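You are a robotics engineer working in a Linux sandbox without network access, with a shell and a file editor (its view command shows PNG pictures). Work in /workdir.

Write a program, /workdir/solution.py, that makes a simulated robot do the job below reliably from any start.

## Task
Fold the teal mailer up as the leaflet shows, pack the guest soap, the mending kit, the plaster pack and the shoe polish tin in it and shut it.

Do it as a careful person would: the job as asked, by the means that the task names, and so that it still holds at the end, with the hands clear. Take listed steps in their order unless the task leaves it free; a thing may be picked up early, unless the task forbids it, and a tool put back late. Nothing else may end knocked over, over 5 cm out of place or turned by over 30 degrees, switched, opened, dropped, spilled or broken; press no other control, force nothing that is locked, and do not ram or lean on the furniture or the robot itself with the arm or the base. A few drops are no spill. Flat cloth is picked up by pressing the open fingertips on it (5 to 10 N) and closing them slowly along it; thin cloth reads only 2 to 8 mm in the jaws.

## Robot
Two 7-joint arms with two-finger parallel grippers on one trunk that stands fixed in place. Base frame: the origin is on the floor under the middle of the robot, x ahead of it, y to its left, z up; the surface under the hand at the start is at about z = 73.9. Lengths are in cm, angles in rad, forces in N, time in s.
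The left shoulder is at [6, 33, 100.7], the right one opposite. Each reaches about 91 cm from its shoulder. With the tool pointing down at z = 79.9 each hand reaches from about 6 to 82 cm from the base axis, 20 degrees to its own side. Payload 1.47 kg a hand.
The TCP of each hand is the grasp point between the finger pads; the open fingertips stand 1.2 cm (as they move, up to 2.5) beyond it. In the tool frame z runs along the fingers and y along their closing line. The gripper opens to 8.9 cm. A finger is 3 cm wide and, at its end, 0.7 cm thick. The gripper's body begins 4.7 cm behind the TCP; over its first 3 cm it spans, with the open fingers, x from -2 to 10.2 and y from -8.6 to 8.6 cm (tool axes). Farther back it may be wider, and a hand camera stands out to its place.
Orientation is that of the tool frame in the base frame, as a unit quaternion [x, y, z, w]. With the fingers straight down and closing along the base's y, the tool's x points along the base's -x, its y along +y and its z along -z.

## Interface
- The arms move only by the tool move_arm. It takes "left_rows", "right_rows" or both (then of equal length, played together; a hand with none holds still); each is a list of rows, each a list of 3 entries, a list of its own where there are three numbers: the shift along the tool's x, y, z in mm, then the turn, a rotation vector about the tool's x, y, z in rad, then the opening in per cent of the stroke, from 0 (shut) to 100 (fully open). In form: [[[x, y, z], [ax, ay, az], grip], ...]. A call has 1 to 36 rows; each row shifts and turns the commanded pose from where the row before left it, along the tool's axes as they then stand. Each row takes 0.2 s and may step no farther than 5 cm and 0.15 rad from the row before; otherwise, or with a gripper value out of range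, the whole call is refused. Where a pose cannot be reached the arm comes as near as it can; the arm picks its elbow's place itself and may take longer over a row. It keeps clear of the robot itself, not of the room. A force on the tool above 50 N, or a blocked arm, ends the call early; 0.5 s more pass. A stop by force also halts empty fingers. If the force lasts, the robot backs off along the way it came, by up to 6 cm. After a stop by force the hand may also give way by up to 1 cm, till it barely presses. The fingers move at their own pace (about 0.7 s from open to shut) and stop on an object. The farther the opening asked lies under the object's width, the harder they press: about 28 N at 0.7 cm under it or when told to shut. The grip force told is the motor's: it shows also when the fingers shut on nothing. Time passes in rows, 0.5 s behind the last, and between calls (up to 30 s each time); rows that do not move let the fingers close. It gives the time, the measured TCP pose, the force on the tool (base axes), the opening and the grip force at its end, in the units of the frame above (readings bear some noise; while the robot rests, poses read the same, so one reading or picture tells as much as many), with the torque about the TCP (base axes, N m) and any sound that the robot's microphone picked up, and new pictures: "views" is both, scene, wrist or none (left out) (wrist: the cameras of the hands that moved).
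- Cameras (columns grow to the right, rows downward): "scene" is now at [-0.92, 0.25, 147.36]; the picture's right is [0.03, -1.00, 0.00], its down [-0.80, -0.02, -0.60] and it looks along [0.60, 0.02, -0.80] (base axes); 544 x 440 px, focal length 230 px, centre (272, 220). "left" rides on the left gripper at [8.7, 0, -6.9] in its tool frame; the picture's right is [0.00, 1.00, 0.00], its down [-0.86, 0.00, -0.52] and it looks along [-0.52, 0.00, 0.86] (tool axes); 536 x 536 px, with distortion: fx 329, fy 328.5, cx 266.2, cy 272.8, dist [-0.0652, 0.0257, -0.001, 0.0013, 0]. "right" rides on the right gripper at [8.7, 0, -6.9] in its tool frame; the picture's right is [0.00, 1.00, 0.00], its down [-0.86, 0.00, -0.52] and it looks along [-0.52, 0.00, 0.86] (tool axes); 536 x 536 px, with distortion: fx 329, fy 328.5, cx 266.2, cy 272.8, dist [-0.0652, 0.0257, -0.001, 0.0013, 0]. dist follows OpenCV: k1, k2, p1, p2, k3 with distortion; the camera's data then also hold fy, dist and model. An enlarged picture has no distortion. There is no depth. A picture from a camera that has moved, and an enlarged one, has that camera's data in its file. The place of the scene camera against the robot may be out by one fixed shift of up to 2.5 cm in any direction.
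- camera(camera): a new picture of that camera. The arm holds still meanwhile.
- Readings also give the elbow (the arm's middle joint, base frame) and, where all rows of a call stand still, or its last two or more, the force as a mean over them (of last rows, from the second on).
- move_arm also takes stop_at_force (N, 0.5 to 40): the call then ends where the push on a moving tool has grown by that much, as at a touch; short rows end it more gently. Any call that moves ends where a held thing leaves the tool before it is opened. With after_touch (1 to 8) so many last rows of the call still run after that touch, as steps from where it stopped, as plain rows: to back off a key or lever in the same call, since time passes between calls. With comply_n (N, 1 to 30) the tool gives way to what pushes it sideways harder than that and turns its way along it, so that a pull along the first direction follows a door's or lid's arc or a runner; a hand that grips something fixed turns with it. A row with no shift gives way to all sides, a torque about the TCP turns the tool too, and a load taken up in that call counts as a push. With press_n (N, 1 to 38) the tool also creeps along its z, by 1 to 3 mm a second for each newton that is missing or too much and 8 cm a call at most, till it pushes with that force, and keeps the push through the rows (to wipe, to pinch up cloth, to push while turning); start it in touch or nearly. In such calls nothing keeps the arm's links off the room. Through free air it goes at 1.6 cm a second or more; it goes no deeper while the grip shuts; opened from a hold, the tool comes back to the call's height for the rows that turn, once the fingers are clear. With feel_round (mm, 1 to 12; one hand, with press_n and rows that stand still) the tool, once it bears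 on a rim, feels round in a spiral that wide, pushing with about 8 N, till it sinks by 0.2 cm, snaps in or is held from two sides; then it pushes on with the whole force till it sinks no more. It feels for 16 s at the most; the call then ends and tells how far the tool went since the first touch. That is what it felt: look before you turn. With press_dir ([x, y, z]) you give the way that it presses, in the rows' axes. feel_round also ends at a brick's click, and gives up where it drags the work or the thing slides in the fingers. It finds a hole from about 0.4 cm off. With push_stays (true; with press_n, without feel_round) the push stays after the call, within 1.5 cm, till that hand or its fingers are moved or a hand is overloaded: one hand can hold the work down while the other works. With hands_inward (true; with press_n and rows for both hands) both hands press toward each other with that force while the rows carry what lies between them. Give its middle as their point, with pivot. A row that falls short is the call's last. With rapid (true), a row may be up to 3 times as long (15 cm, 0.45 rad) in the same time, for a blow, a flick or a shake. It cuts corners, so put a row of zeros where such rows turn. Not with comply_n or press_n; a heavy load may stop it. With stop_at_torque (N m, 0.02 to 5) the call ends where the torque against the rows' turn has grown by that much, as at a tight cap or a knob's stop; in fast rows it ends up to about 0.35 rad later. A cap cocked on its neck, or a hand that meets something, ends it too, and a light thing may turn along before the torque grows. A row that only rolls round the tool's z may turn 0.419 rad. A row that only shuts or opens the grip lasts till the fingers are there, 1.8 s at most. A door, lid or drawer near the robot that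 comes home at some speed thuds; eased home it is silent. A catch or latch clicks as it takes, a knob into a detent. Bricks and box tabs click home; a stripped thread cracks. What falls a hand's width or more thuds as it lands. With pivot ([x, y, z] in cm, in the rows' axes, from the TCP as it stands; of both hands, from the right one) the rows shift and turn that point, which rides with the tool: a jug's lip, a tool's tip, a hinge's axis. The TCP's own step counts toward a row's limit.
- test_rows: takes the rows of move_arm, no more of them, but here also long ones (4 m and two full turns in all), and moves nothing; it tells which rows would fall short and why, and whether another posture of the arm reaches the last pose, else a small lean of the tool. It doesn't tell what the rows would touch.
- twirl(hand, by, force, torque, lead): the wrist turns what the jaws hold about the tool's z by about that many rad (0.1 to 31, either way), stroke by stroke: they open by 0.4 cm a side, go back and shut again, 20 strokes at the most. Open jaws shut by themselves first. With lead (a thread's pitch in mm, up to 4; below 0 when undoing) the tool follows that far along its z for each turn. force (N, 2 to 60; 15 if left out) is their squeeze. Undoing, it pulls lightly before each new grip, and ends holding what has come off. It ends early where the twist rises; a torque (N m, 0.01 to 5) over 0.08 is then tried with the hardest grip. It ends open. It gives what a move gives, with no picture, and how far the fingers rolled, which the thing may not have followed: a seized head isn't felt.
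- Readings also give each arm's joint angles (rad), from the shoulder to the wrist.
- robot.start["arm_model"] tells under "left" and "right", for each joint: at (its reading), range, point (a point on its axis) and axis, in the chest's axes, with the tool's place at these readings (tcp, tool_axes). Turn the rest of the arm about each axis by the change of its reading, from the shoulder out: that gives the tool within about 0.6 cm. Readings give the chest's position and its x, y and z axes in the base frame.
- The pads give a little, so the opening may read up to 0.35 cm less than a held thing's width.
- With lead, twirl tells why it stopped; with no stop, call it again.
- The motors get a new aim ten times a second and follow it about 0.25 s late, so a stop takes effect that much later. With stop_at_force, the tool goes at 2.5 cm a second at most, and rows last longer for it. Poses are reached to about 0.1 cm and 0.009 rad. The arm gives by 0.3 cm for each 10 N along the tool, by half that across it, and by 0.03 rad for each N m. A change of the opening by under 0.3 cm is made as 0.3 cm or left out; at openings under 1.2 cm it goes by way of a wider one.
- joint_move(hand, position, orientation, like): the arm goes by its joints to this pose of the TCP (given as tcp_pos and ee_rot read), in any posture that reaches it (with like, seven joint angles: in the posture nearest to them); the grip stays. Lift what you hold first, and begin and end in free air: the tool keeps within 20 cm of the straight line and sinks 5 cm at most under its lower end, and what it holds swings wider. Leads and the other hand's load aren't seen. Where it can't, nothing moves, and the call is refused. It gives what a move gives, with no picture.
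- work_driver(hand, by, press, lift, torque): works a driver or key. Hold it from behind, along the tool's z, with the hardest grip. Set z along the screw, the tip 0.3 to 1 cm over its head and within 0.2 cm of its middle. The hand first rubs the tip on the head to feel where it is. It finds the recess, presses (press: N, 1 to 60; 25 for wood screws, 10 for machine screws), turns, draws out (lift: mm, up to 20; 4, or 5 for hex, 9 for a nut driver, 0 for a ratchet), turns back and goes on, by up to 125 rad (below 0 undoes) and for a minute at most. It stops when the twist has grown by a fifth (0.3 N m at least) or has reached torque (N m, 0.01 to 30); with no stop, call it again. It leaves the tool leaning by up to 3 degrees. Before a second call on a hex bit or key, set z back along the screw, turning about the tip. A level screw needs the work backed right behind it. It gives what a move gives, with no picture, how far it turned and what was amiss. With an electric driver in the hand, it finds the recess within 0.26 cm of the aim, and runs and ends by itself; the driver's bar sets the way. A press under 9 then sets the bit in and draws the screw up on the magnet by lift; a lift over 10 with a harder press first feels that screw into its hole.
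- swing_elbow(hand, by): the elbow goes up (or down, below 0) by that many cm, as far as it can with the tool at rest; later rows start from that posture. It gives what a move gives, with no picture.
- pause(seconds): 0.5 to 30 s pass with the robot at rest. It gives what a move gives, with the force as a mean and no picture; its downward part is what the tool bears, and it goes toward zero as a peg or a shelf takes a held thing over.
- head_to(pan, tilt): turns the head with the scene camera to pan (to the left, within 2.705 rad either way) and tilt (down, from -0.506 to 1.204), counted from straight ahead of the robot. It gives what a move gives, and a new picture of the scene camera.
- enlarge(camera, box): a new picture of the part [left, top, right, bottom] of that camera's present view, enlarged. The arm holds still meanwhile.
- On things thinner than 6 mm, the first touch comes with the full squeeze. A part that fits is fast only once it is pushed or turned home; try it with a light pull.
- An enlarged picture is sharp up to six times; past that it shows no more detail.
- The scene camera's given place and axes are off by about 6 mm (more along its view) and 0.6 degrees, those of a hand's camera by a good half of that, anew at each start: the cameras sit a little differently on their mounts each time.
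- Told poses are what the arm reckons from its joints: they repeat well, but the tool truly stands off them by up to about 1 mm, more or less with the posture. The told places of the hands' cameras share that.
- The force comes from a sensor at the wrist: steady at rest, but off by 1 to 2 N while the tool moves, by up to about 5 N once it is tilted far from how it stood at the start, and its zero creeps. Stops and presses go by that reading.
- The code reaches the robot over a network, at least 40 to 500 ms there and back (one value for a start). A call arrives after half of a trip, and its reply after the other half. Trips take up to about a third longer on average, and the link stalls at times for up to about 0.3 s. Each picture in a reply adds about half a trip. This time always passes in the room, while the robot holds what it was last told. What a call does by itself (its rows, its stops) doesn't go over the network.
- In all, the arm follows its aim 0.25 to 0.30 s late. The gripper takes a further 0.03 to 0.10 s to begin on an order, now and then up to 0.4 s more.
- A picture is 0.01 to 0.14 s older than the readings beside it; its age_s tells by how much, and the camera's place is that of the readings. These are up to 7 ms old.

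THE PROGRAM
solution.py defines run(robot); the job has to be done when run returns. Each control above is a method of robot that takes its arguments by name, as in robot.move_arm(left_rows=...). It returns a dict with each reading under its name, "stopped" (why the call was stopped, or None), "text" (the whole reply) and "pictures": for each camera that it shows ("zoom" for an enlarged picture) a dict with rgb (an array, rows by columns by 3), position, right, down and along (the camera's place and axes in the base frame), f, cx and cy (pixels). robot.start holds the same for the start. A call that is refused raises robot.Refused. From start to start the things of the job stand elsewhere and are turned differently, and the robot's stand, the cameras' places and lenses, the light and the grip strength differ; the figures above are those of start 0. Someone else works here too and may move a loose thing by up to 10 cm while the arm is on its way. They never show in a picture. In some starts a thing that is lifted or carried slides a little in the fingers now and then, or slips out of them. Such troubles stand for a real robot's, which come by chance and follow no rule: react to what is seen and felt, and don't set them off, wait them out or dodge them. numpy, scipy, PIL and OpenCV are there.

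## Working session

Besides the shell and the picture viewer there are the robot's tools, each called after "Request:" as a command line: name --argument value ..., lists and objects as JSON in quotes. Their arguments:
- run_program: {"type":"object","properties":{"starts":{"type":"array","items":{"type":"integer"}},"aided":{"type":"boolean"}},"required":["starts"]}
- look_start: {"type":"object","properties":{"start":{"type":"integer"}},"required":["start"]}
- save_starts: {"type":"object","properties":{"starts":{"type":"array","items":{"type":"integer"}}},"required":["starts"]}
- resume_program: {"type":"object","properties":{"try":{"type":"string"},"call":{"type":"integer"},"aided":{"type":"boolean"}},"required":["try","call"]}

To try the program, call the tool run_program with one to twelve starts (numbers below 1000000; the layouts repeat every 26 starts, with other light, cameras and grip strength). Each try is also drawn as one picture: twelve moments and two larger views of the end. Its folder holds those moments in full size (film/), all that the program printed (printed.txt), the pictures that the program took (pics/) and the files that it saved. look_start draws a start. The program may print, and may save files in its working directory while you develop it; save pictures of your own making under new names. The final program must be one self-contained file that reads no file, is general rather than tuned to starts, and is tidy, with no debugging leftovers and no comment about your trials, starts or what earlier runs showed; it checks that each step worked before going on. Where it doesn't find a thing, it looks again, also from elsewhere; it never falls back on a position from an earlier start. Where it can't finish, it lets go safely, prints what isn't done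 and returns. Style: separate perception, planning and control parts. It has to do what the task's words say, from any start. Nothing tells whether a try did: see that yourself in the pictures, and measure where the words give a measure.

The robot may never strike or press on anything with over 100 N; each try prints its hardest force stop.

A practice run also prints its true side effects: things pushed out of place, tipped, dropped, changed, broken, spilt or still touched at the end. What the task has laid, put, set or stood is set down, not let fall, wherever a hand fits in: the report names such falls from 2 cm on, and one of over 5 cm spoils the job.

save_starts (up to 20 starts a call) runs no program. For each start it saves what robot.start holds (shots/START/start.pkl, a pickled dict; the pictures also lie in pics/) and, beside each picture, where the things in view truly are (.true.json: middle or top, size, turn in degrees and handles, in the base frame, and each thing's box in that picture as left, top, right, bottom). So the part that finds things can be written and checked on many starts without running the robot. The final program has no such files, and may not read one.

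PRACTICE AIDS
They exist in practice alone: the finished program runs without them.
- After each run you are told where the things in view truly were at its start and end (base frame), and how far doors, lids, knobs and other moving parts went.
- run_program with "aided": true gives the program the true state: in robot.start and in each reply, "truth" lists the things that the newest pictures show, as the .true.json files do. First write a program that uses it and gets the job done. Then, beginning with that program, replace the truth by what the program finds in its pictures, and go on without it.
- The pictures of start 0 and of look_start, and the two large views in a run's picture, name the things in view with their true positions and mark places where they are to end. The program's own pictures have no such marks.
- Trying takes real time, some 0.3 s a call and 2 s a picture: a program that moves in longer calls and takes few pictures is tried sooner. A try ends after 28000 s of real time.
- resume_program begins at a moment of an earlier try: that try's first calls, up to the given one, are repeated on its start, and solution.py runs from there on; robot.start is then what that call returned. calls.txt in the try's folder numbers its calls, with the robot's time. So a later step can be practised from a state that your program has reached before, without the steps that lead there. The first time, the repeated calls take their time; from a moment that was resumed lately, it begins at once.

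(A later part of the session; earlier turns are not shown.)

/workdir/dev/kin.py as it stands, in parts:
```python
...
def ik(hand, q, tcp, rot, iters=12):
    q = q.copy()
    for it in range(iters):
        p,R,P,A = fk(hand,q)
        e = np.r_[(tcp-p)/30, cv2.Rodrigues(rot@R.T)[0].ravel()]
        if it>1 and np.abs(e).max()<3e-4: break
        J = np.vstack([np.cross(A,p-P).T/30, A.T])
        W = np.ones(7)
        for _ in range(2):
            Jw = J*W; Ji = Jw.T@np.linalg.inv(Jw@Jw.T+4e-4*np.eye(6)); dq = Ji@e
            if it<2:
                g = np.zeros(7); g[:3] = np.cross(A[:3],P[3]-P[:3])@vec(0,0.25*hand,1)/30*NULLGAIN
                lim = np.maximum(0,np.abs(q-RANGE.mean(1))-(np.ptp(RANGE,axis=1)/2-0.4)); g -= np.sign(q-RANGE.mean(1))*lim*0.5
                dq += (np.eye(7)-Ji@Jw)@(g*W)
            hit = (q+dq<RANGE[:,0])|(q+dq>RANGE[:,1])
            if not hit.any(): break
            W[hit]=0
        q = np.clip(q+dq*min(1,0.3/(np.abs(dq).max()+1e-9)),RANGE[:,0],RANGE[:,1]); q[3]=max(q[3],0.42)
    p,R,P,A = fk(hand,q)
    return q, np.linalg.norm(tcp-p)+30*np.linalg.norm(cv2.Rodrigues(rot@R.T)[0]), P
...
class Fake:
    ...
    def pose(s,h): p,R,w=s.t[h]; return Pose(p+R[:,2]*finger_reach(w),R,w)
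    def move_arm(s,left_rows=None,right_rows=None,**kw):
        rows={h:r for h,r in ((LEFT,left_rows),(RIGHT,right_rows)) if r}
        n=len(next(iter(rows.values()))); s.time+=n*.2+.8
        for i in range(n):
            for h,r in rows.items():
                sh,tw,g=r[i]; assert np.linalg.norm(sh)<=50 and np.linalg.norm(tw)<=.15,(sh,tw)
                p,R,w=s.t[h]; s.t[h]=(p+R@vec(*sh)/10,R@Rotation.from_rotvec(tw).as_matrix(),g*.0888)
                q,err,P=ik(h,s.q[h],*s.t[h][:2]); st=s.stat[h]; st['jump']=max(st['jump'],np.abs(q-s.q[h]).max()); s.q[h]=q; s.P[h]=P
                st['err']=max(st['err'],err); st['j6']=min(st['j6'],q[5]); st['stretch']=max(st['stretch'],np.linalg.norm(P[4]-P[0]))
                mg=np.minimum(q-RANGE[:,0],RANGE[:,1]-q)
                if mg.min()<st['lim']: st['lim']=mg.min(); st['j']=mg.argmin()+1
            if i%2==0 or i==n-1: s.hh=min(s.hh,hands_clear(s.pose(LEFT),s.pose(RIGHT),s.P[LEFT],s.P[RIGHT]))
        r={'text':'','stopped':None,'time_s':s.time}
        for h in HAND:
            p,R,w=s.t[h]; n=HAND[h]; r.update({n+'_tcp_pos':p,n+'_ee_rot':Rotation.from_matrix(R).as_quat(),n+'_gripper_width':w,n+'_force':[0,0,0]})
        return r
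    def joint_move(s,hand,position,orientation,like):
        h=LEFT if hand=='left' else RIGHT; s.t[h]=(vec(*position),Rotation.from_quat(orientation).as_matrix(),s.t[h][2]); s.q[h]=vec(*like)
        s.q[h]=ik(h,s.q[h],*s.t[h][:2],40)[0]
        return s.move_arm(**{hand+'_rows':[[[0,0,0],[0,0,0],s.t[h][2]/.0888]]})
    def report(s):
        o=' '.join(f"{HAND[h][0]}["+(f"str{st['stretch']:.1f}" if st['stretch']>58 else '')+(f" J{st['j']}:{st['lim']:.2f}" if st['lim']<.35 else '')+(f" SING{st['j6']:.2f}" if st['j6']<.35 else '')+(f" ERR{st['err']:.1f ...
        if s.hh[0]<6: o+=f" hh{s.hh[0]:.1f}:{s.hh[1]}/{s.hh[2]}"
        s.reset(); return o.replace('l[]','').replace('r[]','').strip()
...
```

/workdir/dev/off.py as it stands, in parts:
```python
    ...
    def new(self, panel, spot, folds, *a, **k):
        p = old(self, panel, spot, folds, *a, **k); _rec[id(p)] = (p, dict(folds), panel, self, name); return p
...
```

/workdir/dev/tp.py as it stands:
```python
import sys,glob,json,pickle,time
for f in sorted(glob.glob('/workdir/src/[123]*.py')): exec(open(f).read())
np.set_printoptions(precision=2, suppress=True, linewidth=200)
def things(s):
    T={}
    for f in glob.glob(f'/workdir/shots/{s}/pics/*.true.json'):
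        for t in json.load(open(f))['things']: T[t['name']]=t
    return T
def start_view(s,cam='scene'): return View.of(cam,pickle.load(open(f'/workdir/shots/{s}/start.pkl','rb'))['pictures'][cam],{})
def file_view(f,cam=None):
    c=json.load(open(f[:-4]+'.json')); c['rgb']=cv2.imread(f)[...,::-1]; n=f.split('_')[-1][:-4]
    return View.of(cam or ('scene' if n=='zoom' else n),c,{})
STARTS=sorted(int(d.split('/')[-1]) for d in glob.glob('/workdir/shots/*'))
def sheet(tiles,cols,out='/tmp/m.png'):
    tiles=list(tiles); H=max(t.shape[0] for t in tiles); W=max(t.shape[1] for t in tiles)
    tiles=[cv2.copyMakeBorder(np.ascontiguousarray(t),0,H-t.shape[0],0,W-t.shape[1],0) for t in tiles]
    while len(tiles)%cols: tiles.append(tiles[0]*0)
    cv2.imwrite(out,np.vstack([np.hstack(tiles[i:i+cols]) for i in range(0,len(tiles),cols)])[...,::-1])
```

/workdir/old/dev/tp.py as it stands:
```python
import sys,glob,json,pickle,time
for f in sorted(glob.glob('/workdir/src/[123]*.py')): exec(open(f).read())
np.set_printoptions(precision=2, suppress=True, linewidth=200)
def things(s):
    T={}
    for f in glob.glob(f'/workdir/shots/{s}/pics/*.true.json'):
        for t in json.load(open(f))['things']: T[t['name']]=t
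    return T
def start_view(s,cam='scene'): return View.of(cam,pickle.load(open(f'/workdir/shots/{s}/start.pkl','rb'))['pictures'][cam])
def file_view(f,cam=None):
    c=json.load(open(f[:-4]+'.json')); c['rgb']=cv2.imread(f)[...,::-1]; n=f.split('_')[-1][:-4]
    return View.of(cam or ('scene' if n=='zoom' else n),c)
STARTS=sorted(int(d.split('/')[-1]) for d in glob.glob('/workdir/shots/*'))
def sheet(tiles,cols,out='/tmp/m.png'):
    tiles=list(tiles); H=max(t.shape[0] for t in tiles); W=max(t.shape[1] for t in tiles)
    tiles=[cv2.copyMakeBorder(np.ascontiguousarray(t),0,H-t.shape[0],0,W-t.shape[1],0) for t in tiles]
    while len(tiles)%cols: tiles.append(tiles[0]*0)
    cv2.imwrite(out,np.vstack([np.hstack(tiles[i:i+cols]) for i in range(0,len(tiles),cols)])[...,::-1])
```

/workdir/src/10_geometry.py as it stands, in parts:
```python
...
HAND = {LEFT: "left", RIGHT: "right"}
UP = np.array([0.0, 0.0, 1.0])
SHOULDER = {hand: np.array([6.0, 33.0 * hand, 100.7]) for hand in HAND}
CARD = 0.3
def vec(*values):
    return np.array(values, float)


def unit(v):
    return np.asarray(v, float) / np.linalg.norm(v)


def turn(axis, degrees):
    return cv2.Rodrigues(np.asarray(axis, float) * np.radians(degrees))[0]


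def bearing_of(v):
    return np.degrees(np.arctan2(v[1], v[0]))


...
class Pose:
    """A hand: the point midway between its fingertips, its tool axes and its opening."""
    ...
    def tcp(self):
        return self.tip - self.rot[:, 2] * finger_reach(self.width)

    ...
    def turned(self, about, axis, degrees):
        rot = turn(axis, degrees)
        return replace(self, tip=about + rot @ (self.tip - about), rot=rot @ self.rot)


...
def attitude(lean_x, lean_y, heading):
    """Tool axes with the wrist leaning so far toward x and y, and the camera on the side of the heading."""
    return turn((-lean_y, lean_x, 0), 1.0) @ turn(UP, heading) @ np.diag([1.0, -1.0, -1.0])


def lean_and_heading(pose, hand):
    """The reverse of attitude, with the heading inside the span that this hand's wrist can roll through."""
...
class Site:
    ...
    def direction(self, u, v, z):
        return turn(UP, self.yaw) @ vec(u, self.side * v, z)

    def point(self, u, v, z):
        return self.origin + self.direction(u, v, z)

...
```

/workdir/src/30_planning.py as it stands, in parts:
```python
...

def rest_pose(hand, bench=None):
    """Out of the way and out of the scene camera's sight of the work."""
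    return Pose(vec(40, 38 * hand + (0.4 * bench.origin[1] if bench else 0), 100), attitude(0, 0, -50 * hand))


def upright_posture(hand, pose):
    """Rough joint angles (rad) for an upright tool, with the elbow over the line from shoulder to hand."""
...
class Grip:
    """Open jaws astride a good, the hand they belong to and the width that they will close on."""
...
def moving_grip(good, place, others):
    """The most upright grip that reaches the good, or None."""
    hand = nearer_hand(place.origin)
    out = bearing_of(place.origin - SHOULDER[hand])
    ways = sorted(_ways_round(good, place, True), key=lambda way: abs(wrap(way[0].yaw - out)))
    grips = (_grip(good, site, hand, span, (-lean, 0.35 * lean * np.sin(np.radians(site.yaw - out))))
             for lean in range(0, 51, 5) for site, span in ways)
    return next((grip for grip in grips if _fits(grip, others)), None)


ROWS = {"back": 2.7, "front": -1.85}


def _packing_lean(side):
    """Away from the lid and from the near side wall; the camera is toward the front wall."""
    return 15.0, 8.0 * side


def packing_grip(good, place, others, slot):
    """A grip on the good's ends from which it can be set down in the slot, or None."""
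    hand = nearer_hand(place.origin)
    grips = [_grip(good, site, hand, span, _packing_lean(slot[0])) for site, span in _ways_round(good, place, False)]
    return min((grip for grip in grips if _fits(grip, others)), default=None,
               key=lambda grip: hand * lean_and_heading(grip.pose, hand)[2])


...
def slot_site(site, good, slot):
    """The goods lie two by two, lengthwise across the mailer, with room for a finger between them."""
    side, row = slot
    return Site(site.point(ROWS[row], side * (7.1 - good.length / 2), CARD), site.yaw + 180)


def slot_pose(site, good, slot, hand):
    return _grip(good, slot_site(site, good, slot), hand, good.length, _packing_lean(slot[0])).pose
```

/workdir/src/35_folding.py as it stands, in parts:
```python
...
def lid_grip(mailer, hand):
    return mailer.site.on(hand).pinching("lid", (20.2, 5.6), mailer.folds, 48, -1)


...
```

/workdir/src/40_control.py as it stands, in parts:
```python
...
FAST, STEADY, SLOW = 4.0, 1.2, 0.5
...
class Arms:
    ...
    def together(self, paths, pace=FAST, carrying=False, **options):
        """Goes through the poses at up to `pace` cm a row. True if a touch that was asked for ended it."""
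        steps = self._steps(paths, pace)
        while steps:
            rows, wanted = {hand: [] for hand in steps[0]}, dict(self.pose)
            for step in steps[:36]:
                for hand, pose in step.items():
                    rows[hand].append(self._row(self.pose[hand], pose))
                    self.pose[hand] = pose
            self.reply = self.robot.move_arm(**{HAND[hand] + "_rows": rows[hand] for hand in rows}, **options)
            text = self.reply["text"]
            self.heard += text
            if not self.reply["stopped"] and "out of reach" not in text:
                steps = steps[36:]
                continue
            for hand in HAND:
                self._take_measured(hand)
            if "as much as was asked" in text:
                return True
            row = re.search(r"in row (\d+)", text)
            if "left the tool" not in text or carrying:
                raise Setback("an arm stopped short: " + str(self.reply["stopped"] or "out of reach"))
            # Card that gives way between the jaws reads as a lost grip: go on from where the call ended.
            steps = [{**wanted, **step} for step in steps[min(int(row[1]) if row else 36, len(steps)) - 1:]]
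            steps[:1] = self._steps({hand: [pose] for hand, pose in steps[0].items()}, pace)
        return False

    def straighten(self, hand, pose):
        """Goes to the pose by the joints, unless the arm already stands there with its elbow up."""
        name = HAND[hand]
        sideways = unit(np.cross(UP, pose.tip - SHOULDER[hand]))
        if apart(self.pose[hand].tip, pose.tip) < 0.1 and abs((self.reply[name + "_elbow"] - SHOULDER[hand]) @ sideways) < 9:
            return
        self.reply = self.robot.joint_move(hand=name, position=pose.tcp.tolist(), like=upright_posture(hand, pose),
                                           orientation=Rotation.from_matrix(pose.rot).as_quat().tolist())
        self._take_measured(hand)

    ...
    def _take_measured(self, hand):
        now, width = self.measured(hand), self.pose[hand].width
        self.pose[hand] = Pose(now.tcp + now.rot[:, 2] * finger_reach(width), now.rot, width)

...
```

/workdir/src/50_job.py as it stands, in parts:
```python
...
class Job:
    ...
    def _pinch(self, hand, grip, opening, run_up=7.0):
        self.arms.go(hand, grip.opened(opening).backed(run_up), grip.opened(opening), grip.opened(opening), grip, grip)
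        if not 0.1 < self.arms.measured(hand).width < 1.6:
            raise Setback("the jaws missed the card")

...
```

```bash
        arms.go(hand, over_side_wall(site, hand, 9.3, 5.2), pace=0.3)
        arms.go(hand, over_side_wall(site, hand, 9.3, 9), pace=STEADY)
        if "click" not in arms.heard:
            raise Setback("the side wall did not click home")

    def crease_side(self, hand):
        """Bends a side flap up once, so that it stays off the table."""
        self._pinch(-hand, front_grip(self.mailer, -hand), 4)
        self.arms.go(-hand, front_grip(self.mailer.refolded({"front": 86}), -hand))
        self._get_under_side(hand)
        self._raise_side(hand)
        self.arms.go(hand, *(side_push(self.mailer, hand, angle) for angle in (70, 50, 30)), pace=2)
        self._note(side_folds(hand, 44, 0))
        self.arms.go(hand, *(self.arms.pose[hand].shifted(self.mailer.site.on(hand).direction(0, 4, up)) for up in (0, 8)))
        self._unpinch(-hand, front_grip(self.mailer, -hand))
        self.rest()
        self.look("back", "lid", ("outer", hand))

    def lock_first_side(self, hand):
        """The other hand holds the front and back walls upright by its own two ears meanwhile."""
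        arms, site = self.arms, self.mailer.site
        self._pinch(hand, lid_grip(self.mailer, hand), 7, 9)
        arms.go(hand, *(lid_grip(self.mailer.refolded({"back": back}), hand) for back in (80, 90)), pace=STEADY)
        self._note({"back": 90})
        self._pinch(-hand, ears_grip(site, -hand, 2.4), 4, 9)
        self._note({"back": 84})
        self._unpinch(hand, lid_grip(self.mailer, hand), 4, 9)
        arms.go(-hand, ears_grip(site, -hand, 0.8), pace=0.25)
        self._note({"front": 90, "back": 90})
        first = side_push(self.mailer, hand, 25)
        arms.go(hand, site.on(hand).pose((0, 27, 20), (0, 30, -150)),
                *(first.shifted(site.on(hand).direction(0, *by)) for by in ((5, 6), (4, 0), (0, 0))))
        self._raise_side(hand)
        self._lock_side(hand)
        self._unpinch(-hand, ears_grip(site, -hand, 1.6))
        self._leave_walls()

    def lock_second_side(self, hand):
        hold = over_side_wall(self.mailer.site, -hand, 9.27, 3.0)
        self._pinch(-hand, hold, 3, 9)
        self._get_under_side(hand)
        self._raise_side(hand)
        self._lock_side(hand)
        self._unpinch(-hand, hold)
        self._leave_walls()

    def _leave_walls(self):
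        self.arms.together({hand: [self.mailer.site.on(hand).pose((-5, 20, 17), (-4, 0, -165))] for hand in HAND})
        self.rest()
        self.look("lid")

    def fold_tuck_and_wings(self, hand):
        arms = self.arms
        self._pinch(-hand, front_grip(self.mailer, -hand), 4)
        arms.go(hand, self.mailer.site.on(hand).pose((2, 26, 22), (0, 40, 60)))
        self._pinch(hand, tuck_grip(self.mailer, hand), 8, 9)
        self._note({"lid": -12})
        arms.go(hand, *(tuck_grip(self.mailer.refolded({"tuck": angle}), hand) for angle in range(0, 113, 14)), pace=SLOW)
        arms.go(hand, *(tuck_grip(self.mailer.refolded({"tuck": angle}), hand) for angle in (95, 75, 56)), pace=STEADY)
        self._note({"tuck": 56})
        self._unpinch(-hand, front_grip(self.mailer, -hand))
        arms.go(-hand, self.mailer.site.on(-hand).pose((-7, 22, 12), (0, 10, 0)))
        self._sweep_in(-hand, "wing")
        self._pinch(-hand, tuck_grip(self.mailer, -hand), 2.5, 9)
        self._unpinch(hand, tuck_grip(self.mailer, hand), 2, 9)
        self._sweep_in(hand, "wing")
        self._unpinch(-hand, tuck_grip(self.mailer, -hand), 2, 9)
        arms.together({side: [self.mailer.site.on(side).pose((2, 26, 22), (0, 40, 60))] for side in HAND})
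        self.rest()
        self.look("lid", "tuck")

    # ---- Packing and shutting ----

    def pack(self, good):
        arms, others = self.arms, self._others(good)
        slot = free_slot(self.places[good], self.packed.values())
        if packing_grip(good, self.places[good], others, slot) is None:
            self._set_aside(good, [[self.mailer.site.point(u, v, 0) for u, v in _both_halves([(-12, 17), (16, 17)])]])
        grip = self._reach_for(good, lambda place: packing_grip(good, place, others, slot))
        hand, held = grip.hand, self._grasp(good, grip)
        down = slot_pose(self.mailer.site, good, slot, hand).opened(held.width)
        over = down.backed(9)
        beside = over.shifted(self.mailer.site.direction(-4, 20 * hand - self.mailer.site.local(over.tip)[1], 0))
        arms.go(hand, held.shifted(UP * 4), beside, over.shifted(self.mailer.site.direction(-3, 0, 0)), over, down.backed(2.5),
                pace=2.5, carrying=True)
        arms.go(hand, down.shifted(UP * 1.9), down.shifted(-UP * 0.2), pace=SLOW, stop_at_force=5)
        self._release(hand, grip.span + 0.7)
        self.packed[good] = slot
        del self.places[good]
        self.eyes.wrist(hand)
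        arms.go(hand, beside.shifted(UP * 4))
        self.rest()

    def shut(self, hand):
        arms, site = self.arms, self.mailer.site
        stop = back_stop(self.mailer, -hand)
        away = site.on(-hand).direction
        first = lid_push(site, hand, -14, 50, 3.6)
        arms.together({-hand: [stop.shifted(away(2, 14, 7)), stop.shifted(away(1.5, 0, 0)), stop],
                       hand: [first.shifted(away(0, -14, 6)), first.shifted(UP * 3), first]})
        stages = ((-12, 62, 3.7), (-7, 75, 3.8), (0, 85), (15, 94), (28, 103), (42, 114), (52, 117), (62, 116), (71, 106, 2.7))
        arms.go(hand, *(lid_push(site, hand, *stage) for stage in stages), pace=SLOW)
        arms.go(hand, *(lid_press(site, hand, *stage) for stage in ((75, -6.2, 6.9), (90, -6.0, 5.2), (97, -6.0, 4.6))), pace=0.25)
        self._note({"lid": 90, "tuck": 90})
        arms.go(hand, arms.pose[hand].shifted(UP * 6), pace=SLOW)
        arms.together({-hand: [stop.shifted(away(2, 2, 0)), stop.shifted(away(2, 12, 8))], hand: [arms.pose[hand].shifted(UP * 6)]})
        self.rest()
        self.look("lid")
EOF
cat > src/60_run.py <<'EOF'


def steps_of(job):
    return [("finding the mailer and the goods", job.survey),
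            ("laying the blank ready", job.lay_ready),
            ("folding the front wall", job.fold_front_wall),
            ("folding the back wall", job.fold_back_wall),
            ("folding the right ears", partial(job.fold_ears, RIGHT)),
            ("folding the left ears", partial(job.fold_ears, LEFT)),
            ("raising the left wall", partial(job.crease_side, LEFT)),
            ("locking the left wall", partial(job.lock_first_side, LEFT)),
            ("locking the right wall", partial(job.lock_second_side, RIGHT)),
            ("folding the tuck and the wings", partial(job.fold_tuck_and_wings, LEFT)),
            *((f"packing the {good.name}", partial(job.pack, good)) for good in GOODS),
            ("shutting the lid", partial(job.shut, RIGHT))]
EOF
python3 - <<'EOF'
s=open('/workdir/src/40_control.py').read()
s=s.replace('''    def go(self, hand''','''    def grips(self, hand, span):
        return self.reply[HAND[hand] + "_grip_force"] > 5 and abs(self.measured(hand).width - span) < 0.6

    def go(self, hand''')
open('/workdir/src/40_control.py','w').write(s)
s=open('/workdir/src/10_geometry.py').read()
s=s.replace('from itertools','from functools import partial\nfrom itertools')
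open('/workdir/src/10_geometry.py','w').write(s)
EOF
cat > dev/off.py <<'EOF'
"""offline IK/clearance of the real Job: python3 dev/off.py EDGE_X EDGE_YAW [first last] ; env START=n uses that start's things"""
import sys, glob, inspect, json, os
exec(open('/workdir/dev/tp.py').read())
for f in sorted(glob.glob('/workdir/src/[4-6]*.py')) + ['/workdir/dev/kin.py']: exec(compile(open(f).read(), f, 'exec'))
ARGS = [float(a) for a in sys.argv[1:]]
_rec = {}
def _wrap(name):
    old = getattr(Site, name)
    def new(self, panel, spot, folds, *a, **k):
        p = old(self, panel, spot, folds, *a, **k); _rec[id(p)] = (p, dict(folds), panel, self, name); return p
    setattr(Site, name, new)
_wrap('against'); _wrap('pinching')
_sr, _lp, _lq, _op = side_roll, lid_push, lid_press, Pose.opened
def side_roll(m, h, roll, *a): p = _sr(m, h, roll, *a); _rec[id(p)] = (p, {**m.folds, **side_folds(h, 90, roll)}, ('inner', h), m.site, 'pinching'); return p
def lid_push(s, h, l, t, *a): p = _lp(s, h, l, t, *a); _rec[id(p)] = (p, {**JOB.mailer.folds, 'lid': l, 'tuck': t}, 'tuck', s, 'against'); return p
def lid_press(s, h, l, *a): p = _lq(s, h, l, *a); _rec[id(p)] = (p, {**JOB.mailer.folds, 'lid': min(l, 90), 'tuck': 100}, 'lid', s, 'against'); return p
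class OffArms(Arms):
    f = {}; touch = {h: None for h in HAND}; known = None
    def press(s, *a): pass
    def grips(s, *a): return True
    heard = property(lambda s: 'click, click', lambda s, v: None)
    def measured(s, h):
        p = super().measured(h); return _op(p, max(p.width, .3)) if inspect.stack(0)[1].function == '_pinch' else p
    def together(s, paths, pace=FAST, **o):
        worst = {}; fr = [f for f in inspect.stack(0) if '50_job' in f.filename]
        if JOB.mailer is not s.known: s.known = JOB.mailer; s.f, s._site = dict(s.known.folds), s.known.site
        for i in range(max(map(len, paths.values()))):
            goal = {h: [p[min(i, len(p) - 1)]] for h, p in paths.items()}; f0, s0 = dict(s.f), s._site; was = dict(s.touch)
            for h, (p,) in goal.items():
                if id(p) in _rec and (len(paths) == 1 or h == next(iter(paths))): _, s.f, pan, st, kind = _rec[id(p)]; s._site = st.on(LEFT)
                s.touch[h] = _rec[id(p)][2:5:2] if id(p) in _rec else None
            steps = s._steps(goal, 1.5)
            for k, step in enumerate(steps):
                a = (k + 1) / len(steps); f = {n: f0.get(n, 0) * (1 - a) + s.f.get(n, 0) * a for n in {*f0, *s.f}}
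                st = Site(s0.origin * (1 - a) + s._site.origin * a, s0.yaw * (1 - a) + s._site.yaw * a)
                for h in HAND:
                    p = step.get(h, s.pose[h]); ts = [t for t in (s.touch[h], was[h]) if t]
                    if apart(p.tip, st.origin) > 36 or fr[0].function == '_slide_blank': continue
                    for d, part, n in card_clear(st, p, f):
                        if d > 0.4: break
                        if part == 'tip' and n in ('floor', 'table') and d > 0.1: continue
                        if n == 'table' and JOB.edge.local(p.tip)[0] < 0: continue
                        if any(n == t[0] and (part == 'tip' or t[1] == 'pinching' and part in ('finger', 'link')) for t in ts): continue
                        key = HAND[h][0] + '.' + part + '/' + nm(n)
                        if d < worst.get(key, (9,))[0]: worst[key] = (d, i)
            Arms.together(s, goal, pace=max(pace, 2))
        if fr[0].function == '_slide_blank': JOB.mailer = Mailer(fr[0].frame.f_locals['course'][-1], {})
        rep = s.robot.report(); w = ' '.join(f"{k}:{d:.1f}@{i}" for k, (d, i) in sorted(worst.items(), key=lambda x: (x[0].split('/')[0][2:] in ('tip', 'finger'), x[1]))[:4])
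        if rep or w: print(' ', fr[0].function[:12], fr[0].lineno, rep, w)
        return 'stop_at_force' in o and fr[0].function != '_grasp'
class OffEyes:
    wood = None
    def __getattr__(s, n): return lambda *a, **k: None
def find_good(view, wood, good, *a, **k): return JOB.places.get(good)
JOB = Job(Fake()); JOB.arms = OffArms(JOB.arms.robot); JOB.eyes = OffEyes()
for n in dir(Job):
    if n == 'look' or n.startswith('_check') or n.startswith('_measure'): setattr(JOB, n, lambda *a, **k: None)
JOB.edge = Site(vec(ARGS[0], 0, 74), ARGS[1]); JOB.bench = work_bench(JOB.edge); JOB.mailer = Mailer(brink(JOB.edge, JOB.bench), {})
T = things(int(os.environ.get('START', 0))); JOB.places = {g: Site(vec(*T[g.name]['centre'][:2], 74), T[g.name]['yaw']) for g in GOODS}
if 'START' in os.environ: JOB.mailer = Mailer(Site(vec(*T['teal mailer']['centre'][:2], 74), wrap(T['teal mailer']['yaw'] + 90)), {})
_p = Plan(JOB.mailer.site.point(4, 0, 0), 80, .5); _l = JOB.edge.local(_p.points()) - (0, JOB.edge.local(_p.middle)[1], 0)
JOB.room = Room(_p, np.minimum(62 - abs(_l[..., 1]), 46 - _l[..., 0])); print('bench', JOB.bench.origin, JOB.bench.yaw)
first, last = (int(ARGS[2]), int(ARGS[3])) if len(ARGS) > 2 else (1, 99)
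JOB.rest(); _tg = OffArms.together
for i, (name, step) in enumerate(steps_of(JOB)):
    if i == 0 or i > last: continue
    if i < first:
        OffArms.together = lambda s, *a, **k: 'stop_at_force' in k and inspect.stack(0)[2].function != '_grasp'
        if i > 1: step()
        continue
    OffArms.together = _tg; print(i, name, f'{JOB.arms.robot.time:.0f}s'); step()
print(f'{JOB.arms.robot.time:.0f}s')
EOF
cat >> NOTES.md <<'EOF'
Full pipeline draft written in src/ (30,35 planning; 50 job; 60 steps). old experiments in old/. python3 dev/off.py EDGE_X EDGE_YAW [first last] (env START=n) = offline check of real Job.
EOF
time START=0 python3 dev/off.py 39 0
```

```text
bench [52.  0. 74.] 0.0Traceback (most recent call last):
  File "/workdir/dev/off.py", line 64, in <module>
    JOB.rest(); _tg = OffArms.together
    ~~~~~~~~^^
  File "/workdir/src/50_job.py", line 113, in rest
    self.arms.straighten(hand, rest_pose(hand, self.bench))
    ~~~~~~~~~~~~~~~~~~~~^^^^^^^^^^^^^^^^^^^^^^^^^^^^^^^^^^^
  File "/workdir/src/40_control.py", line 69, in straighten
    if apart(self.pose[hand].tip, pose.tip) < 0.1 and abs((self.reply[name + "_elbow"] - SHOULDER[hand]) @ sideways) < 9:
                                                           ~~~~~~~~~~^^^^^^^^^^^^^^^^^
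KeyError: 'left_elbow'

real	0m0.864s
user	0m0.741s
sys	0m0.129s
```

```bash
cd /workdir && sed -i "s/n+'_force':\[0,0,0\]})/n+'_force':[0,0,0],n+'_elbow':s.P[h][3]})/" dev/kin.py && time START=0 python3 dev/off.py 39 0 | cut -c1-170
```

```text
bench [52.  0. 74.] 0.0
1 laying the blank ready 5s
2 folding the front wall 63s
  fold_front_w 218 hh2.6:body/body r.finger/front:-0.1@0
  fold_front_w 219 hh1.9:body/body 
  fold_front_w 220 hh2.8:body/body 
3 folding the back wall 102s
  _pinch 119 l[ SING0.31] 
  fold_back_wa 241 l[ SING0.33] r[ J7:0.23] 
  _unpinch 124 l[ SING0.35] 
4 folding the right ears 157s
  _pinch 119 l[ SING0.31] 
  _sweep_in 265 r[ J7:0.25 SING0.28] r.finger/back earR:-0.1@0 r.tip/back:0.1@13
  _sweep_in 266 r[ J7:0.27 SING0.34] 
  _sweep_in 265 hh4.8:conn/cam r.link/back earR:0.3@12 r.finger/front earR:-0.1@0 r.tip/front:0.2@13 r.finger/front:0.3@13
  _sweep_in 266  r.finger/front earR:0.3@0
5 folding the left ears 224s
  _sweep_in 265 l[ J7:0.27 SING0.32] l.finger/back earL:-0.1@0 l.tip/back:0.1@13
  _sweep_in 266 l[ J7:0.28] 
  _sweep_in 265 hh4.8:cam/conn l.link/back earL:0.3@12 l.finger/front earL:-0.1@0 l.tip/front:0.2@13 l.finger/front:0.3@13
  _sweep_in 266  l.finger/front earL:0.3@0
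6 raising the left wall 290s
  _get_under_s 274 l[ J7:0.01 JUMP1.6] r.finger/front:-0.1@1 r.tip/front:-0.1@1
  _get_under_s 277 l[ J7:0.14] r.finger/front:-0.1@0 l.finger/innerL:-0.1@1 r.tip/front:-0.1@0 l.tip/innerL:0.4@0
  _get_under_s 278 l[ J7:0.20] l.finger/innerL:-0.1@0 r.tip/front:-0.1@0 r.finger/front:-0.1@0
  _raise_side 281 l[ J7:0.21] r.tip/front:-0.1@0 l.finger/innerL:-0.1@1 r.finger/front:-0.1@0
  crease_side 306 l[ J7:0.18] l.finger/innerL:-0.1@2 r.tip/front:-0.1@0 r.finger/front:-0.1@0
  crease_side 308 l[ J7:0.13] r.tip/front:-0.1@0 r.finger/front:-0.1@0
  rest 111 l[ J7:0.24] 
7 locking the left wall 333s
  _pinch 119 l[str64.3 J1:0.04] l.link/tuck:0.0@3 l.finger/tuck:-0.1@3 l.finger/wingL:-0.1@3 l.tip/tuck:-0.1@3
  lock_first_s 317 l[str59.6 J1:0.30] l.link/tuck:0.0@1 l.finger/tuck:-0.1@1 l.tip/tuck:-0.1@1 l.finger/wingL:-0.1@1
  _pinch 119  l.link/tuck:0.0@0 r.link/front earR:0.4@3 l.finger/tuck:-0.1@0 l.tip/tuck:-0.1@0
  _unpinch 124 l[str58.1 J1:0.23] l.link/tuck:-0.0@0 r.link/front earR:0.4@2 l.finger/tuck:-0.1@0 l.finger/wingL:-0.1@0
  lock_first_s 322  r.link/back earR:-0.1@0 r.link/front earR:-0.1@0 r.tip/front earR:-0.1@0 r.tip/back earR:-0.1@0
  lock_first_s 325 l[ J1:0.00 ERR19.1] r.link/front earR:-0.1@0 r.link/back earR:-0.0@0 r.tip/back earR:-0.1@0 r.tip/front earR:-0.1@0
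  _raise_side 281 l[ J1:0.00 ERR27.7] r.link/front earR:-0.1@0 r.link/back earR:-0.0@0 l.finger/innerL:-0.1@1 r.tip/back earR:-0.1@0
  _lock_side 289 l[ J3:0.00 ERR1.1] r.link/front earR:-0.1@0 r.link/back earR:-0.0@0 r.tip/back earR:-0.1@0 r.tip/front earR:-0.1@0
  _lock_side 292 l[ J3:0.26] r.link/front earR:-0.1@0 r.link/back earR:-0.0@0 l.link/outerL:0.2@1 l.link/topL:0.2@1
  _lock_side 292 l[ J3:0.25] r.link/front earR:-0.1@0 r.link/back earR:-0.0@0 l.link/innerL:0.1@2 l.link/topL:0.1@2
  _lock_side 293 l[ J3:0.25] r.link/front earR:-0.1@0 r.link/back earR:-0.0@0 r.tip/back earR:-0.1@0 r.tip/front earR:-0.1@0
  _lock_side 295 l[ J3:0.30] r.link/front earR:-0.1@0 r.link/back earR:-0.0@0 l.tip/topL:-0.1@0 l.tip/innerL:-0.1@0
  _lock_side 296 l[ J3:0.31] r.link/front earR:-0.1@0 r.link/back earR:-0.0@0 r.tip/back earR:-0.1@0 r.tip/front earR:-0.1@0
  _unpinch 124  r.link/front earR:-0.1@0 r.tip/back earR:-0.1@0 r.tip/front earR:-0.1@0 r.finger/front earR:-0.0@0
8 locking the right wall 400s
  _pinch 119 l[ J7:0.27] l.finger/topL:-0.1@3 l.finger/outerL:-0.1@3 l.finger/innerL:-0.1@3 l.finger/front earL:-0.1@3
  _get_under_s 274 l[ J7:0.10] r[ J7:0.04 JUMP0.9] l.tip/outerL:-0.1@0 l.finger/outerL:-0.1@0 l.tip/innerL:-0.1@0 l.tip/front earL:-0.1@0
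  _get_under_s 277 r[ J7:0.14] l.tip/front earL:-0.1@0 r.finger/innerR:-0.1@1 l.tip/outerL:-0.1@0 l.tip/innerL:-0.1@0
  _get_under_s 278 l[ J7:0.20] r[ J7:0.20] l.finger/topL:-0.1@0 r.finger/innerR:-0.1@0 l.finger/innerL:-0.1@0 l.finger/outerL:-0.1@0
  _raise_side 281 r[ J7:0.21] l.finger/topL:-0.1@0 r.finger/innerR:-0.1@1 l.finger/outerL:-0.1@0 l.finger/innerL:-0.1@0
  _lock_side 289 r[ J1:0.22] l.finger/topL:-0.1@0 l.finger/outerL:-0.1@0 l.finger/innerL:-0.1@0 l.finger/front earL:-0.1@0
  _lock_side 292 r[ J1:0.19] r.link/outerR:0.2@1 r.link/topR:0.2@1 l.finger/topL:-0.1@0 l.finger/outerL:-0.1@0
  _lock_side 292 r[ J1:0.23] r.link/innerR:0.1@2 r.link/topR:0.1@2 r.link/outerR:0.2@0 l.finger/topL:-0.1@0
  _lock_side 293 r[ J1:0.26] l.finger/topL:-0.1@0 l.finger/outerL:-0.1@0 l.finger/innerL:-0.1@0 l.finger/front earL:-0.1@0
  _lock_side 295 r[ J1:0.30] l.finger/topL:-0.1@0 r.tip/topR:-0.1@0 l.finger/outerL:-0.1@0 l.finger/innerL:-0.1@0
  _lock_side 296 r[ J1:0.34] l.finger/topL:-0.1@0 l.finger/outerL:-0.1@0 l.finger/innerL:-0.1@0 l.finger/front earL:-0.1@0
  _unpinch 124 l[ J3:0.27] l.finger/topL:-0.1@0 l.finger/outerL:-0.1@0 l.finger/innerL:-0.1@0 l.finger/front earL:-0.1@0
  _leave_walls 342 r[ J7:0.27] 
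  rest 111 r[ J3:0.27] 
9 folding the tuck and the wings 455s
  _pinch 119 r[ J1:0.22] 
  _pinch 119 l[ J1:0.25] l.cam/wingL:0.3@1
  fold_tuck_an 352 l[ J3:0.29] 
  fold_tuck_an 353 l[ J3:0.29] 
  _unpinch 124 r[ J1:0.27] 
  _sweep_in 265  r.finger/wingR:-0.1@0 r.tip/lid:0.2@13
  _pinch 119 hh4.9:tip/tip 
  _unpinch 124 l[ J3:0.34] hh4.9:tip/tip 
  _sweep_in 264 l[ J1:0.21] 
  _sweep_in 265 l[ J1:0.29] l.finger/wingL:-0.1@0 l.tip/lid:0.2@13
  _sweep_in 266 l[ J3:0.34] 
  _sweep_in 268 l[ J1:0.32] 
  fold_tuck_an 362 l[ J1:0.33] 
  rest 111 r[ J3:0.26] 
10 packing the guest soap 569s
  _reach_for 183 r[ J3:0.26] 
  _grasp 195  l.tip/table:0.1@0
  pack 378  l.conn/tuck:-0.1@4 l.link/wingL:-0.1@4
  pack 380  l.link/wingL:-0.1@0 l.conn/tuck:-0.1@0 l.body/wingL:0.1@1 l.link/topL:0.3@1
  _release 205  l.link/topL:-0.0@0 l.link/innerL:-0.0@0 l.link/wingL:0.0@2 l.body/wingL:0.1@0
  _release 206  l.conn/tuck:-0.1@0 l.link/wingL:-0.0@0
  pack 385  l.tip/wingL:0.1@0
  rest 111 r[ J3:0.26] 
11 packing the mending kit 604s
  _reach_for 183 r[ J3:0.26] 
  _grasp 195  l.tip/table:0.1@0
  pack 380  l.body/front:0.2@1 l.link/topL:0.3@1 l.link/innerL:0.3@1 l.tip/floor:0.1@1
  _release 205  l.body/front:-0.0@0 l.link/topL:0.0@0 l.link/innerL:0.0@0 l.tip/floor:-0.0@0
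  rest 111 r[ J3:0.26] 
12 packing the plaster pack 635s
  _reach_for 183 r[ J3:0.30] 
  pack 378 r[ J1:0.11] r.conn/tuck:-0.1@4 r.link/wingR:-0.1@4
  pack 380 r[ J1:0.10] r.link/wingR:-0.1@0 r.conn/tuck:0.0@0 r.link/topR:0.3@1 r.link/innerR:0.3@1
  _release 205 r[ J1:0.10] r.link/wingR:0.0@2 r.link/innerR:0.0@0 r.link/topR:0.0@0 r.tip/floor:-0.0@0
  _release 206 r[ J1:0.15] r.conn/tuck:-0.1@0 r.link/wingR:-0.0@0
  pack 385 r[ J1:0.32 JUMP0.5] r.tip/wingR:0.0@0
13 packing the shoe polish tin 669s
  pack 380  r.link/topR:0.2@1 r.link/innerR:0.2@1 r.body/front:0.3@1
  _release 205  r.link/topR:-0.1@0 r.link/innerR:-0.1@0 r.body/front:0.2@0 r.link/front earR:0.3@0
14 shutting the lid 701s
  shut 393 l[str58.1] l.finger/back:0.4@2
  shut 396 hh5.4:body/tip r.tip/lid:-0.0@7 r.finger/tuck:0.3@0 l.finger/back:0.4@0
  shut 397 hh5.0:tip/tip l.finger/back:0.4@0
  shut 399  l.finger/back:0.4@0
731s
real	0m26.152s
user	0m25.919s
sys	0m0.095s
```

```bash
cd /workdir && cat > dev/ed.py <<'EOF'
import glob
def sub(old, new, count=1):
    hits=[f for f in sorted(glob.glob('/workdir/src/*.py')) if old in open(f).read()]
    n=sum(open(f).read().count(old) for f in hits)
    assert n>=1 and (count is None or n==count), (n, old[:70])
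    for f in hits: s=open(f).read(); open(f,'w').write(s.replace(old,new))
def redef(name, new):
    """replace a whole def (function or method)"""
    import re
    for f in sorted(glob.glob('/workdir/src/*.py')):
        s=open(f).read(); m=re.search(r'^( *)def '+name+r'\(',s,re.M)
        if not m: continue
        e=re.compile(r'\n+(?= {0,%d}\S)|\n*\Z'%len(m[1])).search(s,m.end())
        open(f,'w').write(s[:m.start()]+new.strip('\n')+s[e.start():] if new else s[:m.start()]+s[e.end():]); return
    raise KeyError(name)
EOF
python3 - <<'EOF'
exec(open('/workdir/dev/ed.py').read())
redef('rest_pose','''
def rest_pose(hand, bench=None):
    """Out of the way and out of the scene camera's sight of the work."""
    bearing = 14 * hand + (0.6 * bench.yaw if bench else 0)
    return Pose(SHOULDER[hand] + turn(UP, bearing) @ vec(46, 0, -5), attitude(0, 0, bearing - 50 * hand))
''')
redef('upright_posture','''
def easy_posture(hand, pose):
    """Rough joint angles (rad) for an upright tool, with the elbow a little out and no joint near its stop."""
    bearing = bearing_of(pose.tip - SHOULDER[hand])
    roll = lean_and_heading(pose, hand)[2] - bearing
    return [np.radians(-hand * bearing) - 1.3, 0.35, 1.5, 1.95, -0.35, 1.2, np.radians(hand * roll) + 0.3]
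''')
redef('straighten','''
    def cramped(self, hand):
        """Whether the shoulder has wound itself up or the elbow has swung in or far out."""
        swing, lift = self.reply[HAND[hand] + "_joint angles"][:2]
        outward = unit(np.cross(UP, self.pose[hand].tip - SHOULDER[hand])) * hand
        return abs(swing) > 2.3 or lift < 0 or not 3 < (self.reply[HAND[hand] + "_elbow"] - SHOULDER[hand]) @ outward < 19

    def go_by_joints(self, hand, pose):
        self.reply = self.robot.joint_move(hand=HAND[hand], position=pose.tcp.tolist(), like=easy_posture(hand, pose),
                                           orientation=Rotation.from_matrix(pose.rot).as_quat().tolist())
        self._take_measured(hand)
''')
sub('''        for hand in HAND:
            arms.straighten(hand, rest_pose(hand))
''','''        for hand in HAND:
            arms.go_by_joints(hand, rest_pose(hand))
''')
sub('''        for hand in HAND:
            self.arms.straighten(hand, rest_pose(hand, self.bench))''','''        for hand in filter(self.arms.cramped, HAND):
            self.arms.go_by_joints(hand, rest_pose(hand, self.bench))''')
sub('(20.2, 5.6), mailer.folds, 48, -1)','(20.4, 5.6), mailer.folds, 64, -1)')
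sub('self._pinch(hand, lid_grip(self.mailer, hand), 7, 9)','self._pinch(hand, lid_grip(self.mailer, hand), 7, 10)')
redef('_grip','''
def _grip(site, hand, span, lean):
    """The jaws close along the site's v and lean toward its u, where the camera is."""
    rise = max(0.8, 0.35 + 1.5 * abs(np.sin(np.radians(lean))))
    return Grip(hand, site.pose((-0.015 * lean, 0, rise), (lean, 0, 0), min(span + 2.4, 8.8)), span)
''')
sub('''(_grip(good, site, hand, span, (-lean, 0.35 * lean * np.sin(np.radians(site.yaw - out))))
             for lean in range(0, 51, 5) for site, span in ways)''','''(_grip(site, hand, span, -lean) for lean in range(0, 56, 5) for site, span in ways)''')
sub('''ROWS = {"back": 2.7, "front": -1.85}
''','''# For each row of goods in the mailer: its u, and how far the hand leans away from the lid to reach it.
ROWS = {"back": (2.6, 20), "front": (-1.9, 6)}
''')
redef('_packing_lean','')
sub('_grip(good, site, hand, span, _packing_lean(slot[0]))','_grip(site, hand, span, ROWS[slot[1]][1])')
sub('site.point(ROWS[row], side','site.point(ROWS[row][0], side')
redef('slot_pose','''
def slot_pose(site, good, slot, hand):
    """The good stands on its inner bottom edge, tipped a little, so that the hand clears the side wall."""
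    side, row = slot
    level = _grip(slot_site(site, good, slot), hand, good.length, ROWS[row][1]).pose
    return level.turned(site.point(0, side * (7.1 - good.length), CARD), site.direction(side, 0, 0), 11)
''')
s=open('/workdir/dev/off.py').read()
s=s.replace("if part == 'tip' and n in ('floor', 'table') and d > 0.1: continue","if part in ('tip', 'finger') and (d > 0.1 or n not in ('floor', 'table') and not (os.environ.get('TIPS') and h in paths and pace == FAST)): continue\n                        if part == 'link' and (h not in paths or d > .2): continue")
open('/workdir/dev/off.py','w').write(s)
s=open('/workdir/dev/kin.py').read()
s=s.replace("st['lim']<.35","st['lim']<.15").replace("st['j6']<.35","st['j6']<.25").replace("s.hh[0]<6","s.hh[0]<4").replace("st['stretch']>58","st['stretch']>61").replace("vec(0,0.25*hand,1)","vec(0,0.35*hand,1)")
open('/workdir/dev/kin.py','w').write(s)
EOF
START=0 python3 dev/off.py 39 0 | cut -c1-170
```

```text
bench [52.  0. 74.] 0.0Traceback (most recent call last):
  File "/workdir/dev/off.py", line 65, in <module>
    JOB.rest(); _tg = OffArms.together
    ~~~~~~~~^^
  File "/workdir/src/50_job.py", line 112, in rest
    for hand in filter(self.arms.cramped, HAND):
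                ~~~~~~^^^^^^^^^^^^^^^^^^^^^^^^^
  File "/workdir/src/40_control.py", line 67, in cramped
    swing, lift = self.reply[HAND[hand] + "_joint angles"][:2]
                  ~~~~~~~~~~^^^^^^^^^^^^^^^^^^^^^^^^^^^^^^
KeyError: 'left_joint angles'
```

```bash
cd /workdir && sed -i "s/n+'_elbow':s.P\[h\]\[3\]/n+'_elbow':s.P[h][3],n+'_joint angles':s.q[h]/" dev/kin.py && TIPS=1 START=0 python3 dev/off.py 39 0 | grep -v "pinch [0-9]*  [lr].\(tip\|finger\)" | cut -c1-150
```

```text
bench [52.  0. 74.] 0.0
1 laying the blank ready 6s
2 folding the front wall 65s
  fold_front_w 218 hh2.6:body/body 
  fold_front_w 219 hh1.9:body/body 
  fold_front_w 220 hh2.8:body/body 
3 folding the back wall 105s
4 folding the right ears 160s
  _sweep_in 265 r[ SING-0.24] 
  _sweep_in 266 r[ SING-0.21] 
5 folding the left ears 227s
  _sweep_in 265 l[ SING-0.23] 
  _sweep_in 266 l[ SING-0.21] 
6 raising the left wall 293s
  _get_under_s 274 l[ J7:0.11] r.finger/front:-0.1@1 r.tip/front:-0.1@1
  crease_side 308 l[ J7:0.15] 
7 locking the left wall 335s
  _pinch 119 l[ J1:0.06] l.link/wingL:0.0@3 l.body/wingL:0.3@1 l.finger/tuck:-0.1@3 l.finger/wingL:-0.1@3
  lock_first_s 317  l.link/wingL:0.0@1
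  _unpinch 124  l.link/wingL:-0.1@0 l.finger/tuck:-0.1@0 l.tip/tuck:-0.1@0 l.finger/wingL:-0.1@0
  lock_first_s 322  r.link/back earR:-0.1@0 r.link/front earR:-0.1@0
  lock_first_s 325 l[ J1:0.00 ERR19.1] 
  _raise_side 281 l[ J1:0.00 ERR27.7] 
  _lock_side 289 l[ J3:0.00 ERR1.1] 
  _lock_side 292  l.link/outerL:0.2@1 l.link/topL:0.2@1
  _lock_side 292  l.link/innerL:0.1@2 l.link/topL:0.1@2
  _unpinch 124  r.link/front earR:-0.1@0 r.tip/back earR:-0.1@0 r.tip/front earR:-0.1@0 r.finger/front earR:-0.0@0
8 locking the right wall 406s
  _get_under_s 274 r[ J7:0.11] l.finger/innerL:-0.1@0 l.tip/outerL:-0.1@0 l.tip/front earL:-0.1@0 l.tip/innerL:-0.1@0
  _lock_side 292  r.link/outerR:0.2@1 r.link/topR:0.2@1
  _lock_side 292  r.link/innerR:0.1@2 r.link/topR:0.1@2
9 folding the tuck and the wings 464s
  _pinch 119  l.cam/wingL:0.3@1
10 packing the guest soap 577s
  pack 380  l.link/wingL:-0.1@0 l.tip/floor:0.1@1
  _release 205  l.tip/floor:-0.0@0
11 packing the mending kit 614s
  _release 205  l.body/front:0.4@0
12 packing the plaster pack 647s
  pack 380  r.link/wingR:-0.1@0 r.tip/floor:0.1@1
  _release 205  r.tip/floor:-0.0@0
13 packing the shoe polish tin 682s
14 shutting the lid 715s
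745s
```

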